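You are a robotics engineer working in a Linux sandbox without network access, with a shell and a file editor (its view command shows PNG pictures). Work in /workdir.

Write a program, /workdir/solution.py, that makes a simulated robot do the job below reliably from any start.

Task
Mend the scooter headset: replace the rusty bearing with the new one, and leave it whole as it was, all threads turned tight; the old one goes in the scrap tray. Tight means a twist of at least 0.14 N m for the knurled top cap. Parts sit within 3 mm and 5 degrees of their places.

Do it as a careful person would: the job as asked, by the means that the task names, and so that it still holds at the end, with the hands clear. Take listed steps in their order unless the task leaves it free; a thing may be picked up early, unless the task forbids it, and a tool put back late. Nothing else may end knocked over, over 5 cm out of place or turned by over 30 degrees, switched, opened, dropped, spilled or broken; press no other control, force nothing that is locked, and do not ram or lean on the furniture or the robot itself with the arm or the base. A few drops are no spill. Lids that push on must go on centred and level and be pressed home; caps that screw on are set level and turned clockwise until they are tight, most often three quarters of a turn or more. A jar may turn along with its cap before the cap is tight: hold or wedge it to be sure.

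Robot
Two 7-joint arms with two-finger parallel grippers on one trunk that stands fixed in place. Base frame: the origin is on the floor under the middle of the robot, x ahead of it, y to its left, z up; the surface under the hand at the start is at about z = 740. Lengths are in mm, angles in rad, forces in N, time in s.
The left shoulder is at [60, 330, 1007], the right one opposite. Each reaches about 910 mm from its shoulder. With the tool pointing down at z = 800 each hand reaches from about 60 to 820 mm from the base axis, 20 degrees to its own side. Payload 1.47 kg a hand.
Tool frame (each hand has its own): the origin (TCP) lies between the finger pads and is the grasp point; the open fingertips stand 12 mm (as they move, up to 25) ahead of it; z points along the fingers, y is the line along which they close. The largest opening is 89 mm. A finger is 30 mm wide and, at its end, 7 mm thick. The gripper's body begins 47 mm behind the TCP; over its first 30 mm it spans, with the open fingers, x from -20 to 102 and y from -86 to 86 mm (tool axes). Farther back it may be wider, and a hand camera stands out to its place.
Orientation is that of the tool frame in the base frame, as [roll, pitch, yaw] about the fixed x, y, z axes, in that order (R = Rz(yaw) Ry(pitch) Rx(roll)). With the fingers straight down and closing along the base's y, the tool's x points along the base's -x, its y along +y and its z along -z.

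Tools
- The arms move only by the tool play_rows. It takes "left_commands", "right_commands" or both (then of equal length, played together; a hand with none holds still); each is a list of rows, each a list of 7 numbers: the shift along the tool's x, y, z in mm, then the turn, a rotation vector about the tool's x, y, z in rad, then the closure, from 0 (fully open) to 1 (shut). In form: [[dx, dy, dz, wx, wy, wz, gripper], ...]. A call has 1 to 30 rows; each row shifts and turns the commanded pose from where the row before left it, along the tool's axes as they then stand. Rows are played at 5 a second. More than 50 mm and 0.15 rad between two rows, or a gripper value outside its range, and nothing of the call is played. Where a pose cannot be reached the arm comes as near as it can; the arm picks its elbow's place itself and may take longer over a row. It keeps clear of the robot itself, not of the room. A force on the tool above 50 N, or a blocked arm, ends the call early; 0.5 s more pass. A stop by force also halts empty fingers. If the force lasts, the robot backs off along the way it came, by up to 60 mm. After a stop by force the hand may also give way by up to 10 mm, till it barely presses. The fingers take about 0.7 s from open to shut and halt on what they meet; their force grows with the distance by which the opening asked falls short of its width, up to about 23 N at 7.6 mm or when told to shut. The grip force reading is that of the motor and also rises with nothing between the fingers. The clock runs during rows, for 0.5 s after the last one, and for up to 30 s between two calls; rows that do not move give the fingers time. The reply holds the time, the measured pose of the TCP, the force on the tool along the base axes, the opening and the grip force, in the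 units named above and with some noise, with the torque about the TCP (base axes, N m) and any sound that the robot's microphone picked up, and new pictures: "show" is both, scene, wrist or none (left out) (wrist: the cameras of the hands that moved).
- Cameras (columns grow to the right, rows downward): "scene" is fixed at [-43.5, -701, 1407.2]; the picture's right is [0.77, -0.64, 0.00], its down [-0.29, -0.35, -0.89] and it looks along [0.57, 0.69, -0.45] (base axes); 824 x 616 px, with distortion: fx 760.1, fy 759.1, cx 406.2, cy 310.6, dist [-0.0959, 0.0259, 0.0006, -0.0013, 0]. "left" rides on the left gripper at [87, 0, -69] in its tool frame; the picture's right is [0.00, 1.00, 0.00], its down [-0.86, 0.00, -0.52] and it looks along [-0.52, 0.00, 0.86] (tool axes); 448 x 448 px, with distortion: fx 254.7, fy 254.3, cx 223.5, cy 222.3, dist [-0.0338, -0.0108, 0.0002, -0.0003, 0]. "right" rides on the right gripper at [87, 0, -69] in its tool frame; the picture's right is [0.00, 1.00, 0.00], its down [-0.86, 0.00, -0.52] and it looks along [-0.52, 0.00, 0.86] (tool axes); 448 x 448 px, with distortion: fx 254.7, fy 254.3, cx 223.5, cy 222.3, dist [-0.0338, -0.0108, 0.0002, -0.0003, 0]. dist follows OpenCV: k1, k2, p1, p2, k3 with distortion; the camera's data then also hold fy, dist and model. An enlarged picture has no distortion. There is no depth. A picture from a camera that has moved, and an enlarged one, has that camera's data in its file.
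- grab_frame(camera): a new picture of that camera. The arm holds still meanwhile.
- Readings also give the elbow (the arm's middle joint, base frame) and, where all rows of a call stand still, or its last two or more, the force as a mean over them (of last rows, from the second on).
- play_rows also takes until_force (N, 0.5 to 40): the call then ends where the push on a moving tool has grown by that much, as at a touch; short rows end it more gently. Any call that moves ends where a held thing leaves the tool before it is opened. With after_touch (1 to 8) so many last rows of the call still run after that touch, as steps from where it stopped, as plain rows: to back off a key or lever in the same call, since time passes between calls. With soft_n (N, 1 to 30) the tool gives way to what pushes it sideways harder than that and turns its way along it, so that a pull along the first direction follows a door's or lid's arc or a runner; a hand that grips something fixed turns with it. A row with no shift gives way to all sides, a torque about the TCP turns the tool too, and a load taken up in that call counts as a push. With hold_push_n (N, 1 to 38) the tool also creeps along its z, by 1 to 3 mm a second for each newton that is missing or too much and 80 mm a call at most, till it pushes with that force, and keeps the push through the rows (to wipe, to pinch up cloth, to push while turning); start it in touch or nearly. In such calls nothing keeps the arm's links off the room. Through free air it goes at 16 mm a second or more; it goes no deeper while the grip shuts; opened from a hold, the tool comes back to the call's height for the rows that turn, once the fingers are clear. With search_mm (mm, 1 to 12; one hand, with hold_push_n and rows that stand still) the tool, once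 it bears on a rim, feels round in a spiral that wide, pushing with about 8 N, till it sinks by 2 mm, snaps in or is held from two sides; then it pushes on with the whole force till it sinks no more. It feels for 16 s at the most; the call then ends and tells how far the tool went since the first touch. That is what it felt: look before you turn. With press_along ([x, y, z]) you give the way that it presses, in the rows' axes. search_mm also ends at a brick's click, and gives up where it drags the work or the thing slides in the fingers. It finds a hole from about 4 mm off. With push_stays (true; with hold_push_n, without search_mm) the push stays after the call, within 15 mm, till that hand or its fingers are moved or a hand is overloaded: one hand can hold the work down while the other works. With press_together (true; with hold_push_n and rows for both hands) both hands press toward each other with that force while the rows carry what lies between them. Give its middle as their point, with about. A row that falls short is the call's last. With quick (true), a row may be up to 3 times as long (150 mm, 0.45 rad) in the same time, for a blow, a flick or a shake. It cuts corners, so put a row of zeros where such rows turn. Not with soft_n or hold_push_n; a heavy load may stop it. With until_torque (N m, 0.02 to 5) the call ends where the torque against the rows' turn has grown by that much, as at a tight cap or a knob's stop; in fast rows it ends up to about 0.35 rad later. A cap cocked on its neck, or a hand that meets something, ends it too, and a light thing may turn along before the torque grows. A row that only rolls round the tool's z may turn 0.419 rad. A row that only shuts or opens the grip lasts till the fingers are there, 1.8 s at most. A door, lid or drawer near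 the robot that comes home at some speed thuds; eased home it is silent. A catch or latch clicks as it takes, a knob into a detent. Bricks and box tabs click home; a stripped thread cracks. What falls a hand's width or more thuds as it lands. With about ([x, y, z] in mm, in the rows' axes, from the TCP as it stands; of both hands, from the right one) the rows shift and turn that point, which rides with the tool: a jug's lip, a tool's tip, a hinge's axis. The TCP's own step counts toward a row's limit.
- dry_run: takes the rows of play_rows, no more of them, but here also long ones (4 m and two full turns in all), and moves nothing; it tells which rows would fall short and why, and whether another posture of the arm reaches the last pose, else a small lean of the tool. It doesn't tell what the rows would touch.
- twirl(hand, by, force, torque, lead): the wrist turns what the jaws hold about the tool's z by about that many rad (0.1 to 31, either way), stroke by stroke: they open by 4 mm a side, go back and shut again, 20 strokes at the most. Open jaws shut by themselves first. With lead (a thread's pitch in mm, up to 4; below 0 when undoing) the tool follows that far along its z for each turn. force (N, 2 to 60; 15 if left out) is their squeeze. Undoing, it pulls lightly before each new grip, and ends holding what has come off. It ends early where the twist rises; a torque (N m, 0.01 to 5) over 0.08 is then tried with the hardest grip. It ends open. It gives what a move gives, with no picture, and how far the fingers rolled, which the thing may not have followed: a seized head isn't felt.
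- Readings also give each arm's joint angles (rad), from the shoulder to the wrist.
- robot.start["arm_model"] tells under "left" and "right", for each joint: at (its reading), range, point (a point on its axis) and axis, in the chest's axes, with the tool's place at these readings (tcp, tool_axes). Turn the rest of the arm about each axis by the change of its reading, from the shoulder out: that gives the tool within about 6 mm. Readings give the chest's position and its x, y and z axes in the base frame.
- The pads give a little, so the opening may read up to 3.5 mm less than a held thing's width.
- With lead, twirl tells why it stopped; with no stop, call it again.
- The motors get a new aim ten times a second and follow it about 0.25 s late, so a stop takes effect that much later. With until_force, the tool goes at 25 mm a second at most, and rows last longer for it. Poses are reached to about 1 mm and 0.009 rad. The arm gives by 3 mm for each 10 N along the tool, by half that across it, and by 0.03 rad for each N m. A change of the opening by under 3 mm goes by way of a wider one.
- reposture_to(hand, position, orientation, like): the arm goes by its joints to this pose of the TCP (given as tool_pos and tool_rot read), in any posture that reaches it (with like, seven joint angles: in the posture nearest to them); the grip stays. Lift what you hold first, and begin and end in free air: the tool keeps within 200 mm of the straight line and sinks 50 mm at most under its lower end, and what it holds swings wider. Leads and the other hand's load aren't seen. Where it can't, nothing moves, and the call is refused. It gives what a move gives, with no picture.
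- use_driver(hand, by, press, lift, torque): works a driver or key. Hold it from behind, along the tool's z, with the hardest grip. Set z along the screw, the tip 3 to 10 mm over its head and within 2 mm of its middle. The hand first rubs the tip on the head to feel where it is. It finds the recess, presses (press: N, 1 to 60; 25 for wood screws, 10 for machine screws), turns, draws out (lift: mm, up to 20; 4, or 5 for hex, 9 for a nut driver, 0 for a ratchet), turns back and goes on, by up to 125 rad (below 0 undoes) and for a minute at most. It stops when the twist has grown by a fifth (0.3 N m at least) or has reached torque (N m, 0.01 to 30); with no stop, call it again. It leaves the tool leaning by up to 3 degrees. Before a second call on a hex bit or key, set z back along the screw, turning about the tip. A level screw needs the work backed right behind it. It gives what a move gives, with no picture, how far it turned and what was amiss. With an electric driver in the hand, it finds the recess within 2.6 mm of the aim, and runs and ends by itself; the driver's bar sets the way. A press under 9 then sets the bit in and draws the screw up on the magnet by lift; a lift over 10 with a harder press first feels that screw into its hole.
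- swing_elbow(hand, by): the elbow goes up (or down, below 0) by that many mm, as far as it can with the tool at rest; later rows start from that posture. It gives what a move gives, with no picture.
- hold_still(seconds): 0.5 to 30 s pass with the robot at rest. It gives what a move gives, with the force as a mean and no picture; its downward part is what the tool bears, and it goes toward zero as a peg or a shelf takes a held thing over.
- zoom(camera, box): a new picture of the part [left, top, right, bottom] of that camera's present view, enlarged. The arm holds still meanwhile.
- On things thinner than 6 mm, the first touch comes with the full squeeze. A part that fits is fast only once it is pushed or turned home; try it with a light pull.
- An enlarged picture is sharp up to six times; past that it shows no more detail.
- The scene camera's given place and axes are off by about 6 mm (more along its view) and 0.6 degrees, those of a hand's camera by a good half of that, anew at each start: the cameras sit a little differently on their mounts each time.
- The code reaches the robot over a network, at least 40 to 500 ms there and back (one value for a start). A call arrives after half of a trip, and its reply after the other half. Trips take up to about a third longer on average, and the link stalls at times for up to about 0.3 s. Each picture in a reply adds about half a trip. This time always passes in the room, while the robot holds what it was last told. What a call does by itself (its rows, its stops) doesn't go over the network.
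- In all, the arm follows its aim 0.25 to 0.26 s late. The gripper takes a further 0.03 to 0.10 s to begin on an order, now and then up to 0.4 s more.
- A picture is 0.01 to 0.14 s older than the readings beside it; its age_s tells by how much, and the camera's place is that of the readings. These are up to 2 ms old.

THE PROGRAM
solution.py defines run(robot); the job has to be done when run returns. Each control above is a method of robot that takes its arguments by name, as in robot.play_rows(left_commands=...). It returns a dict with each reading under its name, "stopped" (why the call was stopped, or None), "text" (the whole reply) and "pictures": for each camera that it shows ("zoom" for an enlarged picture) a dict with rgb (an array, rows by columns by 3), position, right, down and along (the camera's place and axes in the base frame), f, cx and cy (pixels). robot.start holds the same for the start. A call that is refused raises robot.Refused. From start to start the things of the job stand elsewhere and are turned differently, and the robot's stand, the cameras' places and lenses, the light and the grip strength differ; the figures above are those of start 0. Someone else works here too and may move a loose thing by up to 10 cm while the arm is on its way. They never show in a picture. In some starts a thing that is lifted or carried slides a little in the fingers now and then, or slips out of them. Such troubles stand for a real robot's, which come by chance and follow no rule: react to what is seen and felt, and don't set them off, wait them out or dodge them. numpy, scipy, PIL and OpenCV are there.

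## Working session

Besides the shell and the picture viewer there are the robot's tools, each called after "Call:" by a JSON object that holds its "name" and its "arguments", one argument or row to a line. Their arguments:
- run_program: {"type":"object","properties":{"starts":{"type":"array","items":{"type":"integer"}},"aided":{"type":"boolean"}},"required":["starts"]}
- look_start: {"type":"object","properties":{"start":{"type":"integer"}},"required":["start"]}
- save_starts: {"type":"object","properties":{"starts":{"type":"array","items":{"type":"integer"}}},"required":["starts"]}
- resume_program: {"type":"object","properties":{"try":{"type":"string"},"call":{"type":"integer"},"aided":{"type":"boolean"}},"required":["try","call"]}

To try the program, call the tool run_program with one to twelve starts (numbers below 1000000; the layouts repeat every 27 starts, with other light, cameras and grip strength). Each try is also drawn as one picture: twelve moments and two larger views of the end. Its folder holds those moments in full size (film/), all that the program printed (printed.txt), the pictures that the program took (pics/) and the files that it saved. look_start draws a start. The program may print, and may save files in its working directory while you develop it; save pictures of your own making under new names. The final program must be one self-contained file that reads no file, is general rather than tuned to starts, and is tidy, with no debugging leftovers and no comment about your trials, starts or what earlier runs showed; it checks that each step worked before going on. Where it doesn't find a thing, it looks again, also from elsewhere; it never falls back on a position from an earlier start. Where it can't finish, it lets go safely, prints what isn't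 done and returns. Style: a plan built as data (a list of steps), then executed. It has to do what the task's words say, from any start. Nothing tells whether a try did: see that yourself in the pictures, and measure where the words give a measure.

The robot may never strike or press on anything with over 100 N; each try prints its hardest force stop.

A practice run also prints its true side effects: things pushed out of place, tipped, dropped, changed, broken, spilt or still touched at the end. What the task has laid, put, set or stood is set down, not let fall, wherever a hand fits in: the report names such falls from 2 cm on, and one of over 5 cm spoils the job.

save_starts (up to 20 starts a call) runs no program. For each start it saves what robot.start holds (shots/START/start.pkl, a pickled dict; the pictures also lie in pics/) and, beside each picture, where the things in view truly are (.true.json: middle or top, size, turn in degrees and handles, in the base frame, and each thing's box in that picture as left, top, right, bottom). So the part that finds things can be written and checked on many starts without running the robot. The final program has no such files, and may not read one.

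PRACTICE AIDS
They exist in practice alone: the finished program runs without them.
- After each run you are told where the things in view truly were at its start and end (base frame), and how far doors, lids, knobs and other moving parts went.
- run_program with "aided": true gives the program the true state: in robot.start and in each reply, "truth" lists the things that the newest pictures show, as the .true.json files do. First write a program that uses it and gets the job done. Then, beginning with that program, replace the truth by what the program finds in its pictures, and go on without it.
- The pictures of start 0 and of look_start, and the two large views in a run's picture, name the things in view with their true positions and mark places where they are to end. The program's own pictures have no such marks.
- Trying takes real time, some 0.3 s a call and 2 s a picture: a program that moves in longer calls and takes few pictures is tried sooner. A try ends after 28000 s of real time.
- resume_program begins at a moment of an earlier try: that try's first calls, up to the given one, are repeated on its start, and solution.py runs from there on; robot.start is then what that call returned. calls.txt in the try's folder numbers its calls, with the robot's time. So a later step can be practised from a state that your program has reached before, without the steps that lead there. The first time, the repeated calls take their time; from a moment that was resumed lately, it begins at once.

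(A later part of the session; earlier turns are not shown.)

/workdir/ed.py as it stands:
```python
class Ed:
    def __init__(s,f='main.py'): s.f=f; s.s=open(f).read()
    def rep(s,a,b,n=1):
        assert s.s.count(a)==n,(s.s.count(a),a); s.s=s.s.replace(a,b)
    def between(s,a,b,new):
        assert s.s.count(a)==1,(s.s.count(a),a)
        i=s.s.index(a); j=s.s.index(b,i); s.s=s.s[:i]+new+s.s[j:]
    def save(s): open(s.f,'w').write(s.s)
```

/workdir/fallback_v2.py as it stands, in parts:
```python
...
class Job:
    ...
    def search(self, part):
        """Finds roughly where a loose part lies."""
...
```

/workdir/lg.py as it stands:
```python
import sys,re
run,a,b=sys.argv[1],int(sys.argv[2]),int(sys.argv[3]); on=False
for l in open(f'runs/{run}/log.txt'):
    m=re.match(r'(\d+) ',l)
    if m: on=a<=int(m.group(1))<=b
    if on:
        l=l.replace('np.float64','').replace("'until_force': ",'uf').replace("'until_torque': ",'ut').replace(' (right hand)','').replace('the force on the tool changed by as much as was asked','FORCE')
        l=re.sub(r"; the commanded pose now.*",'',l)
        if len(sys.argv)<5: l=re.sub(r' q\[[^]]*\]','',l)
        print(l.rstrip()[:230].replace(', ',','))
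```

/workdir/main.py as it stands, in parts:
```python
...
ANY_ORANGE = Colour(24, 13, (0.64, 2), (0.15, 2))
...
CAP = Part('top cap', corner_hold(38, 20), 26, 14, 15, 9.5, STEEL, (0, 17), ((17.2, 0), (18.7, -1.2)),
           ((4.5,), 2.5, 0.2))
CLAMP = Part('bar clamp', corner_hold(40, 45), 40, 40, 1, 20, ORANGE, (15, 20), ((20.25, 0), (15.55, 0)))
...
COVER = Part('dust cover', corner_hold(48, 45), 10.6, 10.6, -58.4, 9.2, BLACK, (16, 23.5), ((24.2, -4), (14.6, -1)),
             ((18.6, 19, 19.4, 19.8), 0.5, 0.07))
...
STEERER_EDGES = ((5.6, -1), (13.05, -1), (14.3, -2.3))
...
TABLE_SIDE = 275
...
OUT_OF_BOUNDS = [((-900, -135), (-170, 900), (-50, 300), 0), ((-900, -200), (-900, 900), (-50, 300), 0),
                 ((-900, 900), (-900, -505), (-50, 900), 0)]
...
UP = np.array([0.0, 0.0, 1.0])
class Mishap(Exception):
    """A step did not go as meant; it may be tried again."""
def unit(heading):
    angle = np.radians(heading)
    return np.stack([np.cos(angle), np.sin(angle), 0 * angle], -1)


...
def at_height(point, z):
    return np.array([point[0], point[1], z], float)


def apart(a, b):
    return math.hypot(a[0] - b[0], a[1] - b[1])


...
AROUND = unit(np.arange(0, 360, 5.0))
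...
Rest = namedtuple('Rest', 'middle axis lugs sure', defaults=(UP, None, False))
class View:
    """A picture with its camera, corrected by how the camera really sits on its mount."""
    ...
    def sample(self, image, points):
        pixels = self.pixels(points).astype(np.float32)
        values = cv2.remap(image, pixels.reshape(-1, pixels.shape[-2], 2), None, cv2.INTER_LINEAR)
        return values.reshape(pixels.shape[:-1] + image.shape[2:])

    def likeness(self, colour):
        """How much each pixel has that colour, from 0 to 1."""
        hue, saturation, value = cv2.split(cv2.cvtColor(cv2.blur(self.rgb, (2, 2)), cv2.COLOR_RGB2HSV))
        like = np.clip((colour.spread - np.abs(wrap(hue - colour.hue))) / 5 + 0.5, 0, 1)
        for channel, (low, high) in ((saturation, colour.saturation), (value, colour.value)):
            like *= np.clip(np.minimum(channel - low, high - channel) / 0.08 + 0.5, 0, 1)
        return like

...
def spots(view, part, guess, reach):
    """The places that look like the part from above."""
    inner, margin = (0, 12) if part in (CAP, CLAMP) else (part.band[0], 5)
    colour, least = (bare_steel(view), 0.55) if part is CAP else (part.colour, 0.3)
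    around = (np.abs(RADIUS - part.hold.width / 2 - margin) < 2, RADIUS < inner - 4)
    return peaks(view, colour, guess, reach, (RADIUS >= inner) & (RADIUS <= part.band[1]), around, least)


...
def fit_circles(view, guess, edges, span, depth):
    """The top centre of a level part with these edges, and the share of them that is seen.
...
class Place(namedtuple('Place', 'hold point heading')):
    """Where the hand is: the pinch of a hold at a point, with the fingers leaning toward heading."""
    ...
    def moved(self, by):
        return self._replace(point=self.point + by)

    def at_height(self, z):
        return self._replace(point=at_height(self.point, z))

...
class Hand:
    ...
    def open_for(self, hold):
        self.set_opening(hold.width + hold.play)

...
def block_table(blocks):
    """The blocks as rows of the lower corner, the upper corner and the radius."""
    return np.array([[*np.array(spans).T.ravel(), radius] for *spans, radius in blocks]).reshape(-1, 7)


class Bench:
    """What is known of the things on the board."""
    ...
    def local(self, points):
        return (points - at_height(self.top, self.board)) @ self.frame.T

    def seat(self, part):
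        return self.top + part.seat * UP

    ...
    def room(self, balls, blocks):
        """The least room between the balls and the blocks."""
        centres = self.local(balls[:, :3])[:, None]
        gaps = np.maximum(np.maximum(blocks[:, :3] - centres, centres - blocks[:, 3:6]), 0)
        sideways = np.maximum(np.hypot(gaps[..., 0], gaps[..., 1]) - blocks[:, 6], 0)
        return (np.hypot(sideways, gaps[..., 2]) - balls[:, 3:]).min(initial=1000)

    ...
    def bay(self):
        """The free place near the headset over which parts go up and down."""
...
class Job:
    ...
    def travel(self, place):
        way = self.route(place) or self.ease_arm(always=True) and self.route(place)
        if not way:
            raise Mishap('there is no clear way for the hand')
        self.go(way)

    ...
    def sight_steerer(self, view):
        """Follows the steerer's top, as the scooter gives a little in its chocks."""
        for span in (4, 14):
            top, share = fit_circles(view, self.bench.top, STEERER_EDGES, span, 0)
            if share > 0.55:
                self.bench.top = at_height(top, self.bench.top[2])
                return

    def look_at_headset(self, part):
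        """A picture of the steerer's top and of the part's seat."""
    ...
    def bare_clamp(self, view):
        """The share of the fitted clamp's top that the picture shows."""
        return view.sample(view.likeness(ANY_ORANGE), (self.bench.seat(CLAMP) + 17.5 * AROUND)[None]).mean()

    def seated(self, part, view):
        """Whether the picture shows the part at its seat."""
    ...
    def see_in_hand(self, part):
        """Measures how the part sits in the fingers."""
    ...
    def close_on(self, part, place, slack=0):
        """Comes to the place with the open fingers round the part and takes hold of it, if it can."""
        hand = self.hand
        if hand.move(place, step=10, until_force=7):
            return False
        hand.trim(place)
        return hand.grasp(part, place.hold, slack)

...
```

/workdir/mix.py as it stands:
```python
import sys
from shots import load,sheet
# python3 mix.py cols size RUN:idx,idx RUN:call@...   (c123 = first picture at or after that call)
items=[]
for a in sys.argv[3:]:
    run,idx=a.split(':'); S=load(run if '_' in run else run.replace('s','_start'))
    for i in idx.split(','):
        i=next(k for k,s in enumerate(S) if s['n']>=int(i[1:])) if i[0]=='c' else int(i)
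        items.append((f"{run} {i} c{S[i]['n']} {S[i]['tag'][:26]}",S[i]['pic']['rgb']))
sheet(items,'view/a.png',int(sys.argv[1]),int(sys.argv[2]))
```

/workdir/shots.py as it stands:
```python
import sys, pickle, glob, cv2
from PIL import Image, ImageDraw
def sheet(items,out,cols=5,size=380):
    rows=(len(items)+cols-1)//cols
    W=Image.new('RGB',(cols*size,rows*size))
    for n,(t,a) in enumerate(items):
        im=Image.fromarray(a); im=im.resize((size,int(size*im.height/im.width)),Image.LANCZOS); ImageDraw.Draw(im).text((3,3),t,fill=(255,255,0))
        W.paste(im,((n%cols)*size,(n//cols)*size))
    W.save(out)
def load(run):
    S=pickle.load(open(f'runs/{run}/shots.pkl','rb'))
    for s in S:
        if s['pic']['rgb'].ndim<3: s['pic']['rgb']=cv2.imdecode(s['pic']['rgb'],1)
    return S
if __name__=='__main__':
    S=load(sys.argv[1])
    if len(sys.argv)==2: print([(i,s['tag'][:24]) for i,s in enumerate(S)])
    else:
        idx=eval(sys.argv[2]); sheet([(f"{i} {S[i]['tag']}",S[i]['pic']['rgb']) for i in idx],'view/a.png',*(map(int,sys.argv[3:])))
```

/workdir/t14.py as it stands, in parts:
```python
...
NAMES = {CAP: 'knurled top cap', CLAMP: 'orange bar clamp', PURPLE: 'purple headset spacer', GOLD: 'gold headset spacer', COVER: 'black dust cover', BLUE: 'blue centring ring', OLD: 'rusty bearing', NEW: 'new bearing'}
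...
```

```bash
cd /workdir
python3 lg.py 026_start121 400 432 | cut -c1-190; python3 lg.py 026_start118 542 562 | cut -c1-170;  python3 lg.py 026_start116 299 322 | cut -c1-170
```

```text
400 t685.2 close_on:dust<pick_up:dust 3  p[379.3,-479.9,779.9] h89.4 w65.5 F[0.05,0.0,0.1] T-0.04
401 t686.9 close_on:dust<pick_up:dust 3  p[379.3,-480.0,779.9] h89.5 w48.1 F[-0.1,0.0,-0.19] T0.03
402 t689.5 pick_up:dust<take:dust 10 {uf12} p[379.0,-481.5,815.3] h89.5 w48.1 F[0.17,-0.09,-0.51] T0.04
403 PIC 48 see_in_hand:dust<take:dust
      fit_circles [380.2,-475.77,797.29] d[1.0,-0.1,-0.4] share 0.96
405 t693.5 go<bring:dust 15  p[383.8,-158.7,826.8] h91.2 w48.1 F[0.11,-0.18,-0.53] T-0.03
407 t697.4 go<bring:dust 16  p[523.5,-37.2,1110.4] h90.8 w48.1 F[0.38,0.32,-0.27] T0.0
  INJECT call 408 dust cover at [1.0,-0.1,312.8]
408 t699.8 thread_on:dust<bring:dust 5  p[521.2,-38.4,1090.5] h91.0 w0.0 F[-0.33,-0.06,0.34] T-0.01
!!! the dust cover slipped in the fingers
409 t701.0 recover 3  p[521.2,-38.4,1090.6] h91.0 w0.0 F[-0.09,-0.05,0.24] T-0.01
410 t703.0 leave_headset<recover:dust 3  p[521.2,-38.4,1090.6] h91.0 w66.3 F[0.1,-0.01,0.12] T0.0
411 t704.4 leave_headset<recover:dust 4  p[519.4,-37.6,1112.9] h91.0 w66.3 F[0.3,-0.1,-0.35] T-0.01
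413 t706.3 go<look_at_headset:dust 6  p[524.2,-88.7,1115.3] h91.0 w66.3 F[0.03,-0.37,-0.06] T0.01
414 PIC 49 look_at_headset:dust<note_loss:dust
      fit_circles [521.91,-31.82,1056.51] d[-0.2,-0.2,-0.0] share 0.75
416 t708.2 go<look_at_headset:dust 5  p[522.9,-88.6,1113.5] h91.0 w66.3 F[0.19,-0.37,0.02] T0.03
417 PIC 50 look_at_headset:dust<pull_off:dust
      fit_circles [521.93,-31.9,1056.51] d[0.0,-0.1,-0.0] share 0.78
419 t710.3 go<pull_off:dust 6  p[521.8,-36.7,1108.6] h91.2 w66.3 F[0.01,-0.02,0.29] T-0.01
420 t715.0 close_on:dust<pull_off:dust 12 {uf7} p[521.6,-38.3,1015.6] h91.1 w66.3 F[0.11,-0.29,0.03] T-0.01
421 t716.2 close_on:dust<pull_off:dust 3  p[521.5,-36.7,1015.5] h91.2 w66.3 F[-0.23,0.17,0.18] T-0.01
422 t717.4 close_on:dust<pull_off:dust 3  p[522.2,-37.9,1015.4] h90.8 w66.3 F[-0.11,-0.05,-0.12] T-0.02
423 t719.0 close_on:dust<pull_off:dust 3  p[522.2,-38.0,1016.4] h90.8 w36.4 F[-0.32,0.03,0.09] T0.05
424 t720.7 pull_off:dust<take:dust 3  p[522.2,-38.0,1016.3] h90.7 w65.6 F[-0.13,0.12,0.3] T0.01
425 t721.9 close_on:dust<pull_off:dust 3 {uf7} p[521.4,-37.3,1015.3] h90.9 w65.6 F[0.08,-0.12,-0.28] T0.02
426 t723.1 close_on:dust<pull_off:dust 3  p[521.3,-37.6,1014.3] h91.2 w65.6 F[-0.04,-0.01,0.18] T-0.02
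427 t724.4 close_on:dust<pull_off:dust 3  p[522.7,-37.1,1015.3] h91.2 w65.6 F[-0.13,-0.33,0.04] T0.01
428 t725.5 close_on:dust<pull_off:dust 3  p[522.7,-37.2,1015.3] h90.8 w65.6 F[-0.11,-0.28,0.02] T0.01
429 t727.2 close_on:dust<pull_off:dust 3  p[522.5,-37.2,1015.4] h90.8 w36.8 F[-0.04,-0.06,-0.18] T0.0
430 t728.8 pull_off:dust<take:dust 3  p[522.5,-37.2,1015.3] h90.8 w65.4 F[-0.06,-0.06,-0.04] T-0.01
!!! the fingers did not close on the dust cover
431 t730.0 recover 3  p[522.5,-37.2,1015.3] h90.8 w65.4 F[0.04,0.24,0.12] T0.01
432 t732.0 leave_headset<recover 7  p[521.8,-37.2,1112.4] h90.7 w65.4 F[0.0,-0.08,0.3] T0.02
542 t942.9 go<bring:top 20  p[475.0,15.6,1113.2] h39.8 w0.0 F[-0.08,-0.02,-0.23] T-0.01
!!! the top cap slipped in the fingers
543 t944.1 recover 3  p[475.0,15.7,1113.2] h39.9 w0.0 F[-0.02,-0.25,0.0] T0.0
544 t946.0 leave_headset<recover:top 3  p[475.0,15.7,1113.2] h39.9 w66.0 F[-0.15,-0.26,0.17] T0.0
545 t947.3 leave_headset<recover:top 3  p[474.9,15.6,1114.4] h39.9 w66.0 F[-0.39,-0.13,0.04] T0.02
547 t950.5 go<look_at_headset:top 12  p[471.3,7.7,1129.8] h90.5 w66.0 F[-0.31,0.0,0.02] T0.0
548 PIC 68 look_at_headset:top<note_loss:top
      fit_circles [472.16,14.21,1079.34] d[0.8,0.2,7.6] share 0.38
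549 t952.3 locate:top<_told:top 3  p[471.3,7.7,1129.8] h90.5 w88.7 F[-0.05,0.01,0.13] T0.0
551 t954.3 go<inspect 5  p[472.0,16.6,1142.4] h90.4 w88.7 F[0.39,-0.06,-0.15] T0.0
      option (16,[88.7,45.0,-15.0,0.0],[472.5,13.8,1123.8],91,[0.0,0.0,0.0],None) cpu 0.1
552 PIC 69 inspect<locate:top
      spots top cap
      fit_circles [471.6,14.81,1074.52] d[0.0,0.0,-9.2] share 0.40
      make_out top cap [471.6,14.7,1064.8] axis[-0.0,-0.0,-1.0] lugsFalse sure False
    locate 548-552 top cap [-0.2,-0.7,313.0] tilt 180 sure False; miss [141.6,0.7,299.8] {'size': [38.0,38.0,26.0],'tilt': 0,'foot_top_z': [752.0,778.0]}
554 t957.6 go<pick_up:top 8  p[471.5,-3.5,1116.0] h90.2 w88.7 F[-0.13,-0.01,-0.19] T-0.02
      option (170,[38.0,70.0,-15.0,18.0],[471.6,14.7,1059.0],90,[-0.0,-0.0,-35.0],-45) cpu 0.3
555 t959.1 pick_up:top<take:top 3  p[471.5,-3.4,1116.2] h90.2 w55.9 F[0.13,0.01,0.23] T0.01
556 t961.6 close_on:top<pick_up:top 6 {uf7} p[471.3,-3.2,1082.2] h90.2 w55.9 F[-0.19,0.3,-0.1] T0.03
557 t962.8 close_on:top<pick_up:top 3  p[472.0,-2.7,1081.6] h89.8 w55.9 F[-0.15,-0.03,-0.03] T0.0
558 t964.1 close_on:top<pick_up:top 3  p[471.9,-2.7,1081.7] h89.7 w55.9 F[-0.53,0.13,0.16] T-0.02
559 t965.4 close_on:top<pick_up:top 3  p[470.8,-3.3,1080.8] h90.3 w55.9 F[-0.19,0.11,0.09] T-0.03
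560 t967.1 close_on:top<pick_up:top 3  p[471.1,-3.4,1080.6] h90.3 w0.0 F[0.02,0.1,0.0] T-0.02
561 t968.9 pick_up:top<take:top 3  p[471.2,-3.3,1080.9] h90.3 w56.4 F[0.07,-0.18,-0.29] T0.0
562 t970.6 pick_up:top<take:top 5  p[471.1,-2.8,1116.2] h89.8 w56.4 F[-0.27,-0.34,0.3] T-0.02
299 t619.5 go<bring:new 17  p[621.2,-42.1,1108.2] h90.7 w0.0 F[0.28,0.1,0.14] T-0.03 ['heard: thud']
!!! the new bearing slipped in the fingers
300 t621.0 recover 3  p[621.3,-42.1,1108.2] h90.7 w0.0 F[-0.06,-0.29,0.05] T0.0
301 t623.1 leave_headset<recover:new 3  p[621.2,-42.1,1108.2] h90.7 w66.0 F[-0.1,-0.01,0.08] T0.0
302 t624.5 leave_headset<recover:new 3  p[621.1,-42.1,1114.1] h90.7 w66.4 F[-0.02,0.35,0.01] T-0.03
304 t627.1 go<look_at_headset:new 6  p[618.3,-91.5,1115.0] h90.7 w66.4 F[0.05,-0.11,0.03] T-0.01
305 PIC 36 look_at_headset:new<note_loss:new
      fit_circles [619.17,-34.53,1056.56] d[0.2,-0.0,-0.0] share 0.82
      spots new bearing
306 t629.4 locate:new<_told:new 3  p[618.4,-91.5,1115.0] h90.7 w89.0 F[0.03,0.03,0.13] T0.01
308 t631.9 go<inspect 6  p[621.6,-33.9,1114.3] h90.7 w89.0 F[-0.07,0.09,0.06] T0.01
      option (16,[89.0,45.0,-15.0,0.0],[621.2,-35.8,1095.6],91,[0.0,0.0,0.0],None) cpu 0.1
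309 PIC 37 inspect<locate:new
      spots new bearing
      make_out new bearing [619.2,-27.7,1067.3] axis[-1.0,0.0,0.0] lugsFalse sure False
    locate 305-309 new bearing [-0.1,-6.9,315.8] tilt 90 sure False; miss [144.2,9.3,311.3] {'size': [42.0,42.0,9.0],'tilt': 0,'foot_top_z': [752.0,761.0]}
311 t637.0 go<pick_up:new 16  p[602.6,-27.0,1114.4] h-0.5 w89.0 F[0.09,-0.19,-0.19] T0.0
      option (197,[41.5,45.0,0.0,18.0],[619.2,-27.7,1062.3],0,[-0.0,-0.0,-35.0],-45) cpu 0.1
312 t638.8 pick_up:new<take:new 3  p[602.6,-27.0,1114.3] h-0.5 w59.9 F[0.16,0.16,-0.03] T0.01
313 t641.4 close_on:new<pick_up:new 6 {uf7} p[603.2,-27.5,1079.0] h0.0 w59.9 F[-0.02,0.1,-0.34] T0.0
314 t643.0 close_on:new<pick_up:new 3  p[602.7,-28.6,1079.3] h0.0 w59.9 F[-0.4,-0.17,0.05] T0.0
315 t644.4 close_on:new<pick_up:new 3  p[602.2,-27.3,1079.1] h-0.5 w59.9 F[0.15,0.17,-0.07] T0.02
316 t646.5 close_on:new<pick_up:new 3  p[602.0,-27.5,1079.0] h-0.5 w0.2 F[-0.05,-0.42,0.33] T0.01
317 t648.4 pick_up:new<take:new 3  p[602.0,-27.5,1079.0] h-0.5 w59.2 F[0.03,0.04,-0.04] T0.02
318 t650.2 pick_up:new<take:new 5  p[602.9,-27.0,1114.5] h-0.1 w59.2 F[-0.2,-0.22,0.28] T-0.03
319 t652.0 locate:new<_told:new 3  p[602.9,-27.1,1114.2] h-0.0 w89.1 F[-0.1,-0.04,-0.04] T-0.02
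321 t656.5 go<inspect 16  p[619.0,-25.7,1114.7] h90.4 w89.1 F[-0.17,-0.1,0.06] T0.05
      option (16,[89.1,45.0,-15.0,0.0],[619.2,-27.7,1095.6],91,[0.0,0.0,0.0],None) cpu 0.1
322 PIC 38 inspect<locate:new
      spots new bearing
      make_out None
```

```bash
cd /workdir; python3 mix.py 5 300 026s121:c409,c415,c431 026s118:c545,c550 026s122:c703,c707 026s116:c303,c307 026s112:c454,c458,c462 026s122:c136,c139,c218
```

```text
(no output)
```

View /workdir/view/a.png

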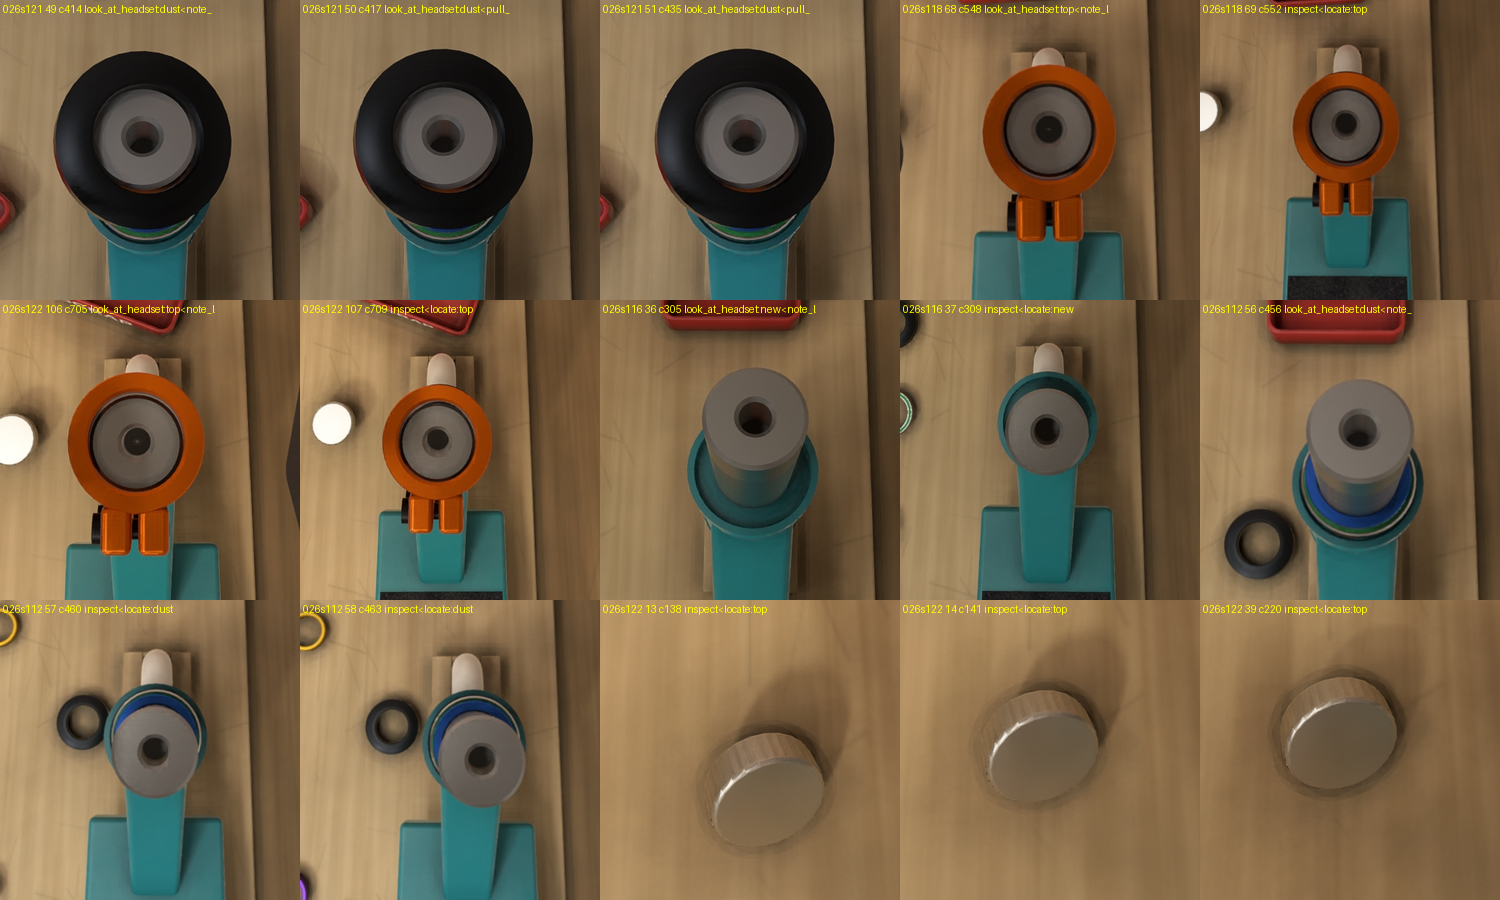

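```bash
cd /workdir; python3 lg.py 026_start122 134 146 | cut -c1-150; python3 lg.py 026_start122 212 221 | cut -c1-150; python3 lg.py 026_start113 476 486 | cut -c1-170; python3 lg.py 026_start112 660 674 | cut -c1-170; python3 lg.py 026_start122 418 440 | cut -c1-170
```

```text
134 PIC 12 look_at_headset:top<note_loss:top
      fit_circles [570.21,-34.93,1082.17] d[0.1,0.1,10.7] share 0.53
135 t268.2 locate:top<_told:top 3  p[569.3,-43.4,1127.9] h90.3 w88.8 F[0.11,-0.15,-0.06] T0.0
137 t272.1 go<inspect 15  p[428.8,-33.2,839.1] h89.9 w88.8 F[0.33,-0.04,-0.52] T0.0
      option (16,[88.8,45.0,-15.0,0.0],[429.6,-36.2,817.5],90,[0.0,0.0,0.0],None) cpu 0.1
138 PIC 13 inspect<locate:top
      spots top cap
      make_out top cap [437.9,-49.6,769.2] axis[0.2,-0.6,0.8] lugsFalse sure False
140 t274.6 go<inspect 5  p[438.7,-46.9,836.9] h89.9 w88.8 F[-0.11,0.21,0.35] T0.0
      option (16,[88.8,45.0,-15.0,0.0],[437.9,-49.6,817.5],90,[0.0,0.0,0.0],None) cpu 0.1
141 PIC 14 inspect<locate:top
      spots top cap [438.9,-52.6,777.5]
      make_out None
143 t277.7 go<inspect 8  p[431.0,-128.1,940.2] h90.3 w88.8 F[-0.4,-0.19,-0.01] T0.03
      option (95,[88.8,45.0,-15.0,0.0],[429.8,-128.3,921.5],90,[0.0,0.0,0.0],None) cpu 0.1
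144 PIC 15 inspect<likely_places:top
      spots top cap [438.6,-56.2,773.5] [289.6,-27.2,773.5] [576.6,-58.2,773.5] [588.6,32.8,773.5]
      spots top cap
146 t280.6 go<inspect 8  p[436.2,-53.2,836.9] h90.3 w88.8 F[0.28,0.13,-0.73] T-0.03
      option (16,[88.8,45.0,-15.0,0.0],[438.6,-56.2,817.5],90,[0.0,0.0,0.0],None) cpu 0.1
212 t429.8 go<inspect 10  p[603.0,-748.3,938.6] h30.5 w88.8 F[0.61,-0.27,0.17] T0.01
      option (113,[88.8,45.0,-15.0,0.0],[602.0,-751.0,921.5],30,[0.0,0.0,0.0],None) cpu 0.1
213 PIC 37 inspect<likely_places:top
      spots top cap [772.6,-524.8,773.5] [542.6,-733.8,773.5] [911.6,-767.8,773.5] [760.6,-491.8,773.5]
      spots top cap
215 t432.6 go<inspect 8  p[544.3,-734.7,826.4] h30.1 w88.8 F[0.02,-0.01,-0.79] T-0.03
      option (34,[88.8,45.0,-15.0,0.0],[542.6,-733.8,805.5],30,[0.0,0.0,0.0],None) cpu 0.1
216 PIC 38 inspect<locate:top
      spots top cap [512.6,-735.8,765.5] [572.6,-746.8,765.5]
      make_out None
218 t440.2 go<inspect 30  p[440.7,-53.3,911.1] h89.8 w88.8 F[1.0,0.0,0.3] T0.01
219 t441.7 go<inspect 4  p[442.0,-52.8,836.8] h89.8 w88.8 F[0.44,0.27,-0.57] T0.04
      option (16,[88.8,45.0,-15.0,0.0],[438.6,-54.2,817.5],90,[0.0,0.0,0.0],None) cpu 0.1
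220 PIC 39 inspect<locate:top
      spots top cap [438.6,-51.2,777.5]
      make_out top cap [438.3,-49.6,769.2] axis[0.2,-0.6,0.8] lugsFalse sure False
    locate 134-220 top cap [131.9,14.3,17.7] tilt 41 sure False; miss [1.3,-3.6,5.2] {'size': [38.0,38.0,26.0],'tilt': 41,'foot_top_z': [740.0,788.0]}
476 t769.5 pick_up:gold<take:gold 3  p[326.5,-117.7,816.4] h100.4 w53.0 F[-0.1,0.02,-0.12] T-0.01
477 t771.9 close_on:gold<pick_up:gold 6 {uf7} p[327.9,-118.5,780.5] h99.9 w53.0 F[0.07,-0.31,0.27] T-0.03
478 t773.0 close_on:gold<pick_up:gold 3  p[327.9,-118.5,780.6] h99.8 w53.0 F[-0.01,-0.07,-0.27] T-0.01
479 t774.2 close_on:gold<pick_up:gold 3  p[327.8,-119.4,781.6] h100.4 w53.0 F[0.07,0.25,-0.27] T-0.01
480 t775.3 close_on:gold<pick_up:gold 3  p[327.7,-119.6,780.4] h99.9 w53.0 F[-0.09,0.02,-0.41] T0.01
481 t776.9 close_on:gold<pick_up:gold 3  p[327.6,-119.6,780.5] h99.9 w35.9 F[0.0,-0.05,0.18] T0.01
482 t779.8 pick_up:gold<take:gold 10 {uf12} p[326.5,-119.3,815.2] h99.9 w0.1 F[-0.11,-0.19,0.12] T0.03 ['stopped in row 10: the held thing left the tool; the commanded po
!!! the gold spacer slipped in the fingers
483 t781.0 recover 3  p[326.5,-119.3,815.2] h99.9 w0.1 F[-0.02,-0.08,0.01] T0.0
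484 t782.5 recover:gold 3  p[326.5,-119.3,815.2] h99.9 w53.0 F[-0.13,-0.27,0.15] T0.02
485 t784.9 recover:gold 9 {uf10} p[327.1,-120.2,844.8] h99.9 w53.0 F[0.24,-0.1,0.21] T0.0
661 t1044.2 go<inspect 30  p[475.7,-102.1,1093.0] h59.2 w89.1 F[0.4,0.3,0.9] T-0.02
662 t1047.4 go<inspect 13  p[469.5,-110.7,851.3] h89.8 w89.1 F[-0.17,0.26,-0.11] T0.0
      option (16,[89.1,45.0,-15.0,0.0],[470.4,-111.1,831.6],90,[0.0,0.0,0.0],None) cpu 0.1
663 PIC 82 inspect<locate:bar
      spots bar clamp [466.6,-109.0,779.6]
      fit_circles [463.92,-106.29,790.88] d[0.1,-0.2,-0.8] share 0.94
      make_out bar clamp [463.9,-106.3,771.6] axis[0.0,0.0,1.0] lugs[0.8,-0.5,-0.0] sure True
    locate 658-663 bar clamp [156.7,73.5,20.0] tilt 0 sure True; miss [-6.1,3.7,-0.4] {'size': [53.0,40.0,40.0],'tilt': 0,'foot_top_z': [752.0,792.0]}
665 t1053.5 go<pick_up:bar 24  p[467.9,-109.5,833.7] h147.7 w89.1 F[0.21,0.05,-0.78] T-0.02
      option (17,[40.0,45.0,-15.0,18.0],[463.9,-106.3,771.6],148,[-0.0,-0.0,-35.0],None) cpu 0.1
666 t1055.1 pick_up:bar<take:bar 3  p[467.9,-109.5,833.6] h147.7 w57.6 F[-0.11,0.04,-0.19] T-0.02
667 t1057.3 close_on:bar<pick_up:bar 6 {uf7} p[471.1,-107.9,801.1] h147.7 w57.6 F[-3.95,-1.69,5.19] T0.02 ["stopped in row 6: FORCE
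668 t1058.3 close_on:bar<pick_up:bar 2  p[471.0,-107.9,801.0] h147.7 w57.6 F[-0.53,0.0,0.19] T0.0
669 t1059.8 pick_up:bar<take:bar 5  p[469.5,-109.0,832.7] h147.7 w57.6 F[0.03,0.17,-0.07] T0.01
670 t1061.2 locate:bar<_told:bar 3  p[469.6,-109.0,832.7] h147.7 w88.9 F[-0.07,-0.14,-0.06] T0.03
672 t1066.7 go<inspect 24  p[464.1,-104.9,852.3] h89.8 w88.9 F[0.03,0.15,-0.57] T0.02
      option (16,[88.9,45.0,-15.0,0.0],[463.9,-106.3,831.6],90,[0.0,0.0,0.0],None) cpu 0.1
673 PIC 83 inspect<locate:bar
      spots bar clamp [467.0,-109.3,779.6]
      fit_circles [463.64,-106.52,791.3] d[0.1,-0.1,-0.3] share 0.87
      make_out bar clamp [463.6,-106.5,771.6] axis[0.0,0.0,1.0] lugs[0.8,-0.5,-0.0] sure True
    locate 669-673 bar clamp [157.0,73.7,20.0] tilt 0 sure True; miss [-6.4,3.5,-0.4] {'size': [53.0,40.0,40.0],'tilt': 0,'foot_top_z': [752.0,792.0]}
418 t769.5 close_on:rusty<pull_off:rusty 13 {uf7} p[571.0,-42.1,1009.8] h90.1 w59.4 F[0.09,-0.2,0.19] T-0.03
419 t770.7 close_on:rusty<pull_off:rusty 3  p[570.3,-43.1,1009.1] h90.1 w59.4 F[0.28,-0.09,-0.17] T0.03
420 t772.0 close_on:rusty<pull_off:rusty 3  p[570.2,-41.9,1008.0] h90.2 w59.4 F[0.07,-0.37,-0.2] T0.02
421 t773.2 close_on:rusty<pull_off:rusty 3  p[569.2,-42.3,1008.3] h90.1 w59.4 F[-0.18,-0.49,0.01] T0.0
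422 t774.9 close_on:rusty<pull_off:rusty 3  p[569.0,-43.1,1009.7] h90.1 w40.8 F[0.15,-0.59,2.27] T0.0
423 t778.3 lift_off:rusty<pull_off:rusty 21 {uf8} p[569.4,-40.3,1069.2] h90.0 w28.4 F[0.4,0.6,2.8] T0.01 ['stopped in row 14: the held thing left the tool; the commanded 
!!! the rusty bearing slipped in the fingers
424 t779.5 recover 3  p[569.4,-40.3,1069.2] h90.0 w28.4 F[0.48,0.38,2.65] T0.0
425 t781.2 leave_headset<recover:rusty 3  p[569.4,-40.4,1067.1] h90.0 w66.5 F[-0.12,0.13,-0.01] T-0.02
426 t782.9 leave_headset<recover:rusty 5  p[569.9,-41.7,1114.2] h90.0 w66.5 F[0.22,-0.37,0.36] T0.01
428 t784.9 go<look_at_headset:rusty 6  p[570.6,-92.3,1113.7] h90.0 w66.5 F[0.02,-0.14,-0.31] T0.02
429 PIC 63 look_at_headset:rusty<note_loss:rusty
      fit_circles [569.38,-35.73,1056.97] d[-0.6,0.2,-0.0] share 0.79
431 t786.9 go<look_at_headset:rusty 5  p[568.9,-91.5,1115.2] h90.0 w66.5 F[-0.16,0.16,0.01] T0.02
432 PIC 64 look_at_headset:rusty<pull_off:rusty
      fit_circles [569.36,-35.83,1056.97] d[-0.0,-0.1,-0.0] share 0.77
433 t788.6 pull_off:rusty<take:rusty 3  p[568.9,-91.5,1115.2] h90.0 w59.3 F[0.03,0.22,0.08] T-0.01
435 t790.7 go<pull_off:rusty 6  p[567.8,-42.9,1109.8] h90.2 w59.3 F[-0.06,0.04,-0.07] T-0.01
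436 t795.8 close_on:rusty<pull_off:rusty 13 {uf7} p[570.4,-40.8,1008.1] h90.3 w59.3 F[0.17,-0.1,0.15] T0.02
437 t797.0 close_on:rusty<pull_off:rusty 3  p[569.5,-41.8,1008.8] h89.8 w59.3 F[-0.08,0.18,0.26] T0.0
438 t798.5 close_on:rusty<pull_off:rusty 3  p[569.7,-41.8,1009.0] h89.9 w41.0 F[0.05,0.0,0.82] T0.01
439 t803.3 lift_off:rusty<pull_off:rusty 21 {uf8} p[569.5,-43.1,1100.6] h89.8 w41.0 F[0.08,-0.29,-0.19] T0.01
```

```bash
cd /workdir; python3 - <<'E'
import glob,re,numpy as np,collections
sh=collections.defaultdict(list)
for f in sorted(glob.glob('runs/02[346]_*/log.txt')):
    L=open(f).read().split('\n')
    for i,l in enumerate(L):
        m=re.search(r'PIC (\d+) look_at_headset:(\w+)<(\w+)',l)
        if m and 'share' in L[i+1] and m[2]!='top':
            s=float(L[i+1].split()[-1]); sh[m[2],m[3]].append(s)
            if s<0.56: print(f[5:-8],m[1],m[2],m[3],s,L[i+2][:80] if 'fit_c' in L[i+2] else '')
for k,v in sh.items(): print(k,len(v),np.percentile(v,[0,10,50,100]))
from main import *
from shots import load
for r in sorted(glob.glob('runs/02[46]_*')):
    for i,s in enumerate(load(r[5:])):
        if s['tag'].startswith('look_at_headset:top') or (r.endswith('024_start108') and i in (76,90)):
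            v=View(s['pic'],s['mount']); top=s['top']
            print(r[5:],i,round(float(v.sample(v.likeness(ANY_ORANGE),(top+UP+17.5*AROUND)[None]).mean()),2),round(fit_circles(v,top,STEERER_EDGES,4,0)[1],2))
E
```

```text
024_start101 28 purple note_loss 0.51       fit_circles [622.5, -35.01, 1057.15] d[0.5, 0.2, 0.0] share 0.51
024_start102 37 gold note_loss 0.51       fit_circles [623.45, -32.66, 1055.65] d[1.1, -0.1, -0.0] share 0.51
('bar', 'pull_off') 24 [0.76  0.783 0.815 0.89 ]
('purple', 'pull_off') 24 [0.75  0.773 0.82  0.86 ]
('gold', 'pull_off') 24 [0.78  0.783 0.825 0.85 ]
('gold', 'note_loss') 11 [0.51 0.78 0.83 0.88]
('dust', 'pull_off') 28 [0.75  0.777 0.82  0.87 ]
('centring', 'pull_off') 22 [0.77  0.801 0.82  0.85 ]
('rusty', 'pull_off') 23 [0.76 0.78 0.82 0.86]
('new', 'fit') 21 [0.76 0.78 0.81 0.86]
('centring', 'note_loss') 11 [0.77 0.78 0.83 0.84]
('centring', 'fit') 21 [0.76 0.78 0.8  0.85]
('dust', 'fit') 20 [0.76 0.81 0.82 0.88]
('gold', 'fit') 20 [0.76  0.79  0.815 0.87 ]
('purple', 'fit') 20 [0.78 0.8  0.82 0.83]
('bar', 'note_loss') 15 [0.74  0.762 0.81  0.85 ]
('bar', 'fit') 20 [0.74  0.759 0.82  0.87 ]
('purple', 'note_loss') 12 [0.51  0.772 0.815 0.86 ]
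('new', 'note_loss') 7 [0.76  0.766 0.81  0.83 ]
('dust', 'note_loss') 10 [0.75  0.759 0.815 0.84 ]
('rusty', 'note_loss') 6 [0.78  0.785 0.8   0.85 ]
024_start100 74 1.0 0.88
024_start102 12 1.0 0.74
024_start103 12 1.0 0.71
024_start104 12 1.0 0.75
024_start108 74 0.4 0.13
024_start108 76 0.7 0.44
024_start108 90 0.7 0.32
024_start109 71 0.48 0.22
024_start110 12 1.0 0.75
026_start112 12 1.0 0.7
026_start114 12 1.0 0.77
026_start115 83 1.0 0.82
026_start117 12 1.0 0.75
026_start118 68 1.0 0.94
026_start119 12 1.0 0.64
026_start120 12 1.0 0.77
026_start122 12 1.0 0.6
026_start122 106 1.0 0.9
```

```bash
cd /workdir; python3 - <<'E'
from ed import Ed
e=Ed()
e.rep("    return rest if score > 0.5 else None\n","    return rest if score > 0.4 else None\n")
e.between("    def seated(self, part, view):","    def see_in_hand(",'''    def seated(self, part, view, rise=0):
        """Whether the picture shows the part at its seat, or a ring that much above it."""
        bench = self.bench
        if part is CAP:
            top, share = fit_circles(view, bench.seat(CAP), CAP.edges, 4, 8)
            return share > 0.3 and apart(top, bench.top) < 3 and self.bare_clamp(view) < 0.2
        near_side = unit(bench.rear + np.arange(-60, 61, 5.0))
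        face = np.linspace(part.band[0] + 0.7, part.band[1] - 0.7, 4)[:, None, None] * near_side
        return view.sample(view.likeness(part.colour), bench.seat(part) + rise * UP + face).mean() > 0.4

    def threaded(self, part, view):
        """Whether the picture shows the part in its place or hanging on the steerer."""
        return any(self.seated(part, view, rise) for rise in (0, *range(4, 2 - int(part.seat), 4)))

    def on_top(self, part, view):
        """Whether the picture shows the part lying on top of the headset."""
        top = self.bench.top
        if part is CAP:
            return self.bare_clamp(view) < 0.85
        return fit_circles(view, top, STEERER_EDGES, 4, 0)[1] < 0.6 or spots(view, part, top + part.height / 2 * UP, 15)

''')
e.rep("""        if not self.seated(part, self.look_at_headset(part)):
            raise Mishap(f'the {part.name} is not on top of the stack')
        hand.open_for(part.hold)
        self.travel(Place(part.hold, bench.top + 25 * UP, heading))
        place = Place(part.hold, bench.seat(part) - part.grip * UP, heading)
        for _ in range(2):
            if self.close_on(part, place):
                break
            place = place.moved(math.copysign(0.8, hand.opening - part.hold.width) * UP)
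            hand.open_for(part.hold)
        else:
            raise Mishap(f'the fingers did not close on the {part.name}')
""","""        hand.open_for(part.hold)
        if not self.threaded(part, self.look_at_headset(part)):
            hand.lost = part
            raise Mishap(f'the {part.name} is not on the steerer')
        self.travel(Place(part.hold, bench.top + 25 * UP, heading))
        hanging = range(10, 10 - int(part.seat), 10) if part in bench.fallen else ()
        for rise in (0, 0.8, -0.8, *hanging):
            if self.close_on(part, Place(part.hold, bench.seat(part) + (rise - part.grip) * UP, heading)):
                break
            hand.open_for(part.hold)
        else:
            hand.lost = part
            raise Mishap(f'the fingers did not close on the {part.name}')
""")
e.rep("""        bench.lying[part] = Rest(at_height(point, bench.board + part.height / 2))
        view = self.look_at_headset(part)
        if self.seated(part, view):
            bench.stack.append(part)
            del bench.lying[part]
        elif self.bare_clamp(view) < 0.6 if part is CAP else spots(view, part, bench.top + part.height / 2 * UP, 15):
            bench.lying[part] = Rest(bench.top)
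""","""        below = bench.bay() if bench.at_headset(point) else point
        bench.lying[part] = Rest(at_height(below, bench.board + part.height / 2))
        view = self.look_at_headset(part)
        covered = self.on_top(part, view)
        if self.threaded(part, view) and (part is CAP or not covered or self.seated(part, view, -part.seat)):
            bench.stack.append(part)
            del bench.lying[part]
        elif covered:
            bench.lying[part] = Rest(bench.top)
""")
e.rep("""        side, back, _ = self.local(point)
        if math.hypot(side, back) < 25:
            return self.top[2] + (CLAMP.seat if CLAMP in self.stack else -10)
""","""        if self.at_headset(point):
            return self.top[2] + (CLAMP.seat if CLAMP in self.stack else -10)
        side, back, _ = self.local(point)
""")
e.rep("""    def ground(self, point):
""","""    def at_headset(self, point):
        return apart(point, self.top) < 25

    def ground(self, point):
""")
e.rep("""        ball = np.array([[*at_height(point, self.board), 0]])
        return self.local(point)[0] < TABLE_SIDE and self.room(ball, block_table(OUT_OF_BOUNDS)) > 10
""","""        room = self.room(np.array([[*at_height(point, self.board), 0]]), block_table(OUT_OF_BOUNDS))
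        return room > 10 and self.local(point)[0] < TABLE_SIDE and not self.at_headset(point)
""")
e.rep("""        if part in bench.lying:
            yield last
            sweep.insert""","""        if part in bench.lying:
            if not bench.at_headset(last) or self.on_top(part, self.look_at_headset(part)):
                yield last
            sweep.insert""")
e.rep("""        if part in bench.fallen:
            yield bench.top
""","""        if part in bench.fallen and self.on_top(part, self.look_at_headset(part)):
            yield bench.top
""")
e.rep("""        at_headset = apart(point, bench.top) < 20
""","""        at_headset = bench.at_headset(point)
""")
e.save()
E
grep -n "def note_loss" -A18 main.py
```

```text
1631:    def note_loss(self, part, point):
1632-        """Looks whether a part that left the fingers at that point is on the headset."""
1633-        bench = self.bench
1634-        self.hand.lost = None
1635-        bench.stack = [other for other in bench.stack if other is not part]
1636-        below = bench.bay() if bench.at_headset(point) else point
1637-        bench.lying[part] = Rest(at_height(below, bench.board + part.height / 2))
1638-        view = self.look_at_headset(part)
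1639-        covered = self.on_top(part, view)
1640-        if self.threaded(part, view) and (part is CAP or not covered or self.seated(part, view, -part.seat)):
1641-            bench.stack.append(part)
1642-            del bench.lying[part]
1643-        elif covered:
1644-            bench.lying[part] = Rest(bench.top)
1645-
1646-    def let_go(self):
1647-        """The last resort: lowers what the hand holds till it touches something, and opens."""
1648-        hand = self.hand
1649-        if hand.load:
```

```bash
cd /workdir; python3 - <<'E'
from ed import Ed
e=Ed()
e.rep("""        covered = self.on_top(part, view)
        if self.threaded(part, view) and (part is CAP or not covered or self.seated(part, view, -part.seat)):
            bench.stack.append(part)
            del bench.lying[part]
        elif covered:
""","""        if self.threaded(part, view):
            bench.stack.append(part)
            del bench.lying[part]
        elif self.on_top(part, view):
""")
e.save()
E
cat > t22.py <<'E'
import glob,numpy as np,collections
from main import *
from shots import load
from t14 import NAMES
class J(Job):
    def __init__(s,top): s.bench=Bench(top)
C=collections.Counter()
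for r in sorted(glob.glob('runs/02[146]_*')):
    for i,s in enumerate(load(r[5:])):
        if s['tag'].startswith('look_at_headset') and s['truth']:
            part=next(p for p in NAMES if p.name.split()[0]==s['tag'].split(':')[1].split('<')[0])
            T={t['name']:t for t in s['truth']}; t=T.get(NAMES[part]); j=J(s['top']); v=View(s['pic'],s['mount'])
            if part is not CAP: j.sight_steerer(v)
            on=bool(t and t['centre'][2]>960); up=on and t['centre'][2]>j.bench.seat(part)[2]
            res=(bool(j.threaded(part,v)),bool(j.on_top(part,v))); C[part.name,on,bool(up),res]+=1
            if up or (any(res) and not on): print(r[5:],i,part.name,t and (t['centre'],t['tilt']),res)
for k,v in sorted(C.items()): print(k,v)
E
OMP_NUM_THREADS=1 python3 t22.py
```

```text
024_start101 28 purple spacer ([624.0, -31.0, 1056.0], 30) (False, True)
024_start102 37 gold spacer ([619.0, -30.0, 1055.0], 33) (False, True)
026_start117 36 dust cover ([852.0, -2461.0, 5.0], 0) (True, False)
026_start118 29 dust cover ([302.0, 14.0, 757.0], 0) (True, False)
026_start121 49 dust cover ([522.0, -33.0, 1052.0], 15) (True, True)
026_start121 50 dust cover ([522.0, -33.0, 1052.0], 15) (True, True)
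026_start121 51 dust cover ([522.0, -33.0, 1052.0], 15) (True, True)
026_start121 52 dust cover ([522.0, -33.0, 1052.0], 15) (True, True)
026_start121 53 dust cover ([522.0, -33.0, 1052.0], 15) (True, True)
026_start121 54 dust cover ([522.0, -33.0, 1052.0], 15) (True, True)
('bar clamp', False, False, (False, False)) 15
('bar clamp', True, False, (True, True)) 44
('centring ring', False, False, (False, False)) 11
('centring ring', True, False, (True, False)) 43
('dust cover', False, False, (False, False)) 7
('dust cover', False, False, (True, False)) 2
('dust cover', True, False, (True, False)) 43
('dust cover', True, True, (True, True)) 6
('gold spacer', False, False, (False, False)) 10
('gold spacer', True, False, (True, False)) 44
('gold spacer', True, True, (False, True)) 1
('new bearing', False, False, (False, False)) 7
('new bearing', True, False, (True, False)) 21
('purple spacer', False, False, (False, False)) 11
('purple spacer', True, False, (True, False)) 44
('purple spacer', True, True, (False, True)) 1
('rusty bearing', False, False, (False, False)) 5
('rusty bearing', True, False, (True, False)) 24
('top cap', False, False, (False, False)) 14
('top cap', True, False, (False, True)) 2
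```

```bash
cd /workdir; python3 - <<'E'
import glob,numpy as np
from main import *
from shots import load
class J(Job):
    def __init__(s,top): s.bench=Bench(top)
for r,i in (('026_start117',36),('026_start118',29),('026_start121',49),('026_start112',56)):
    s=load(r)[i]; j=J(s['top']); v=View(s['pic'],s['mount']); j.sight_steerer(v); b=j.bench; part=COVER
    near=unit(b.rear+np.arange(-60,61,5.)); face=np.linspace(part.band[0]+.7,part.band[1]-.7,4)[:,None,None]*near
    print(r,[round(float(v.sample(v.likeness(part.colour),b.seat(part)+z*UP+face).mean()),2) for z in range(0,60,4)])
E
python3 mix.py 2 440 026s117:36 026s118:29
```

```text
026_start117 [0.1, 0.11, 0.14, 0.14, 0.2, 0.22, 0.25, 0.29, 0.31, 0.33, 0.31, 0.33, 0.41, 0.39, 0.4]
026_start118 [0.13, 0.16, 0.18, 0.22, 0.25, 0.31, 0.33, 0.36, 0.33, 0.33, 0.39, 0.38, 0.37, 0.4, 0.4]
026_start121 [0.55, 0.58, 0.69, 0.67, 0.69, 0.75, 0.79, 0.83, 0.85, 0.85, 0.89, 0.98, 1.0, 1.0, 1.0]
026_start112 [0.13, 0.13, 0.1, 0.1, 0.22, 0.22, 0.19, 0.22, 0.26, 0.24, 0.26, 0.25, 0.26, 0.27, 0.25]
```

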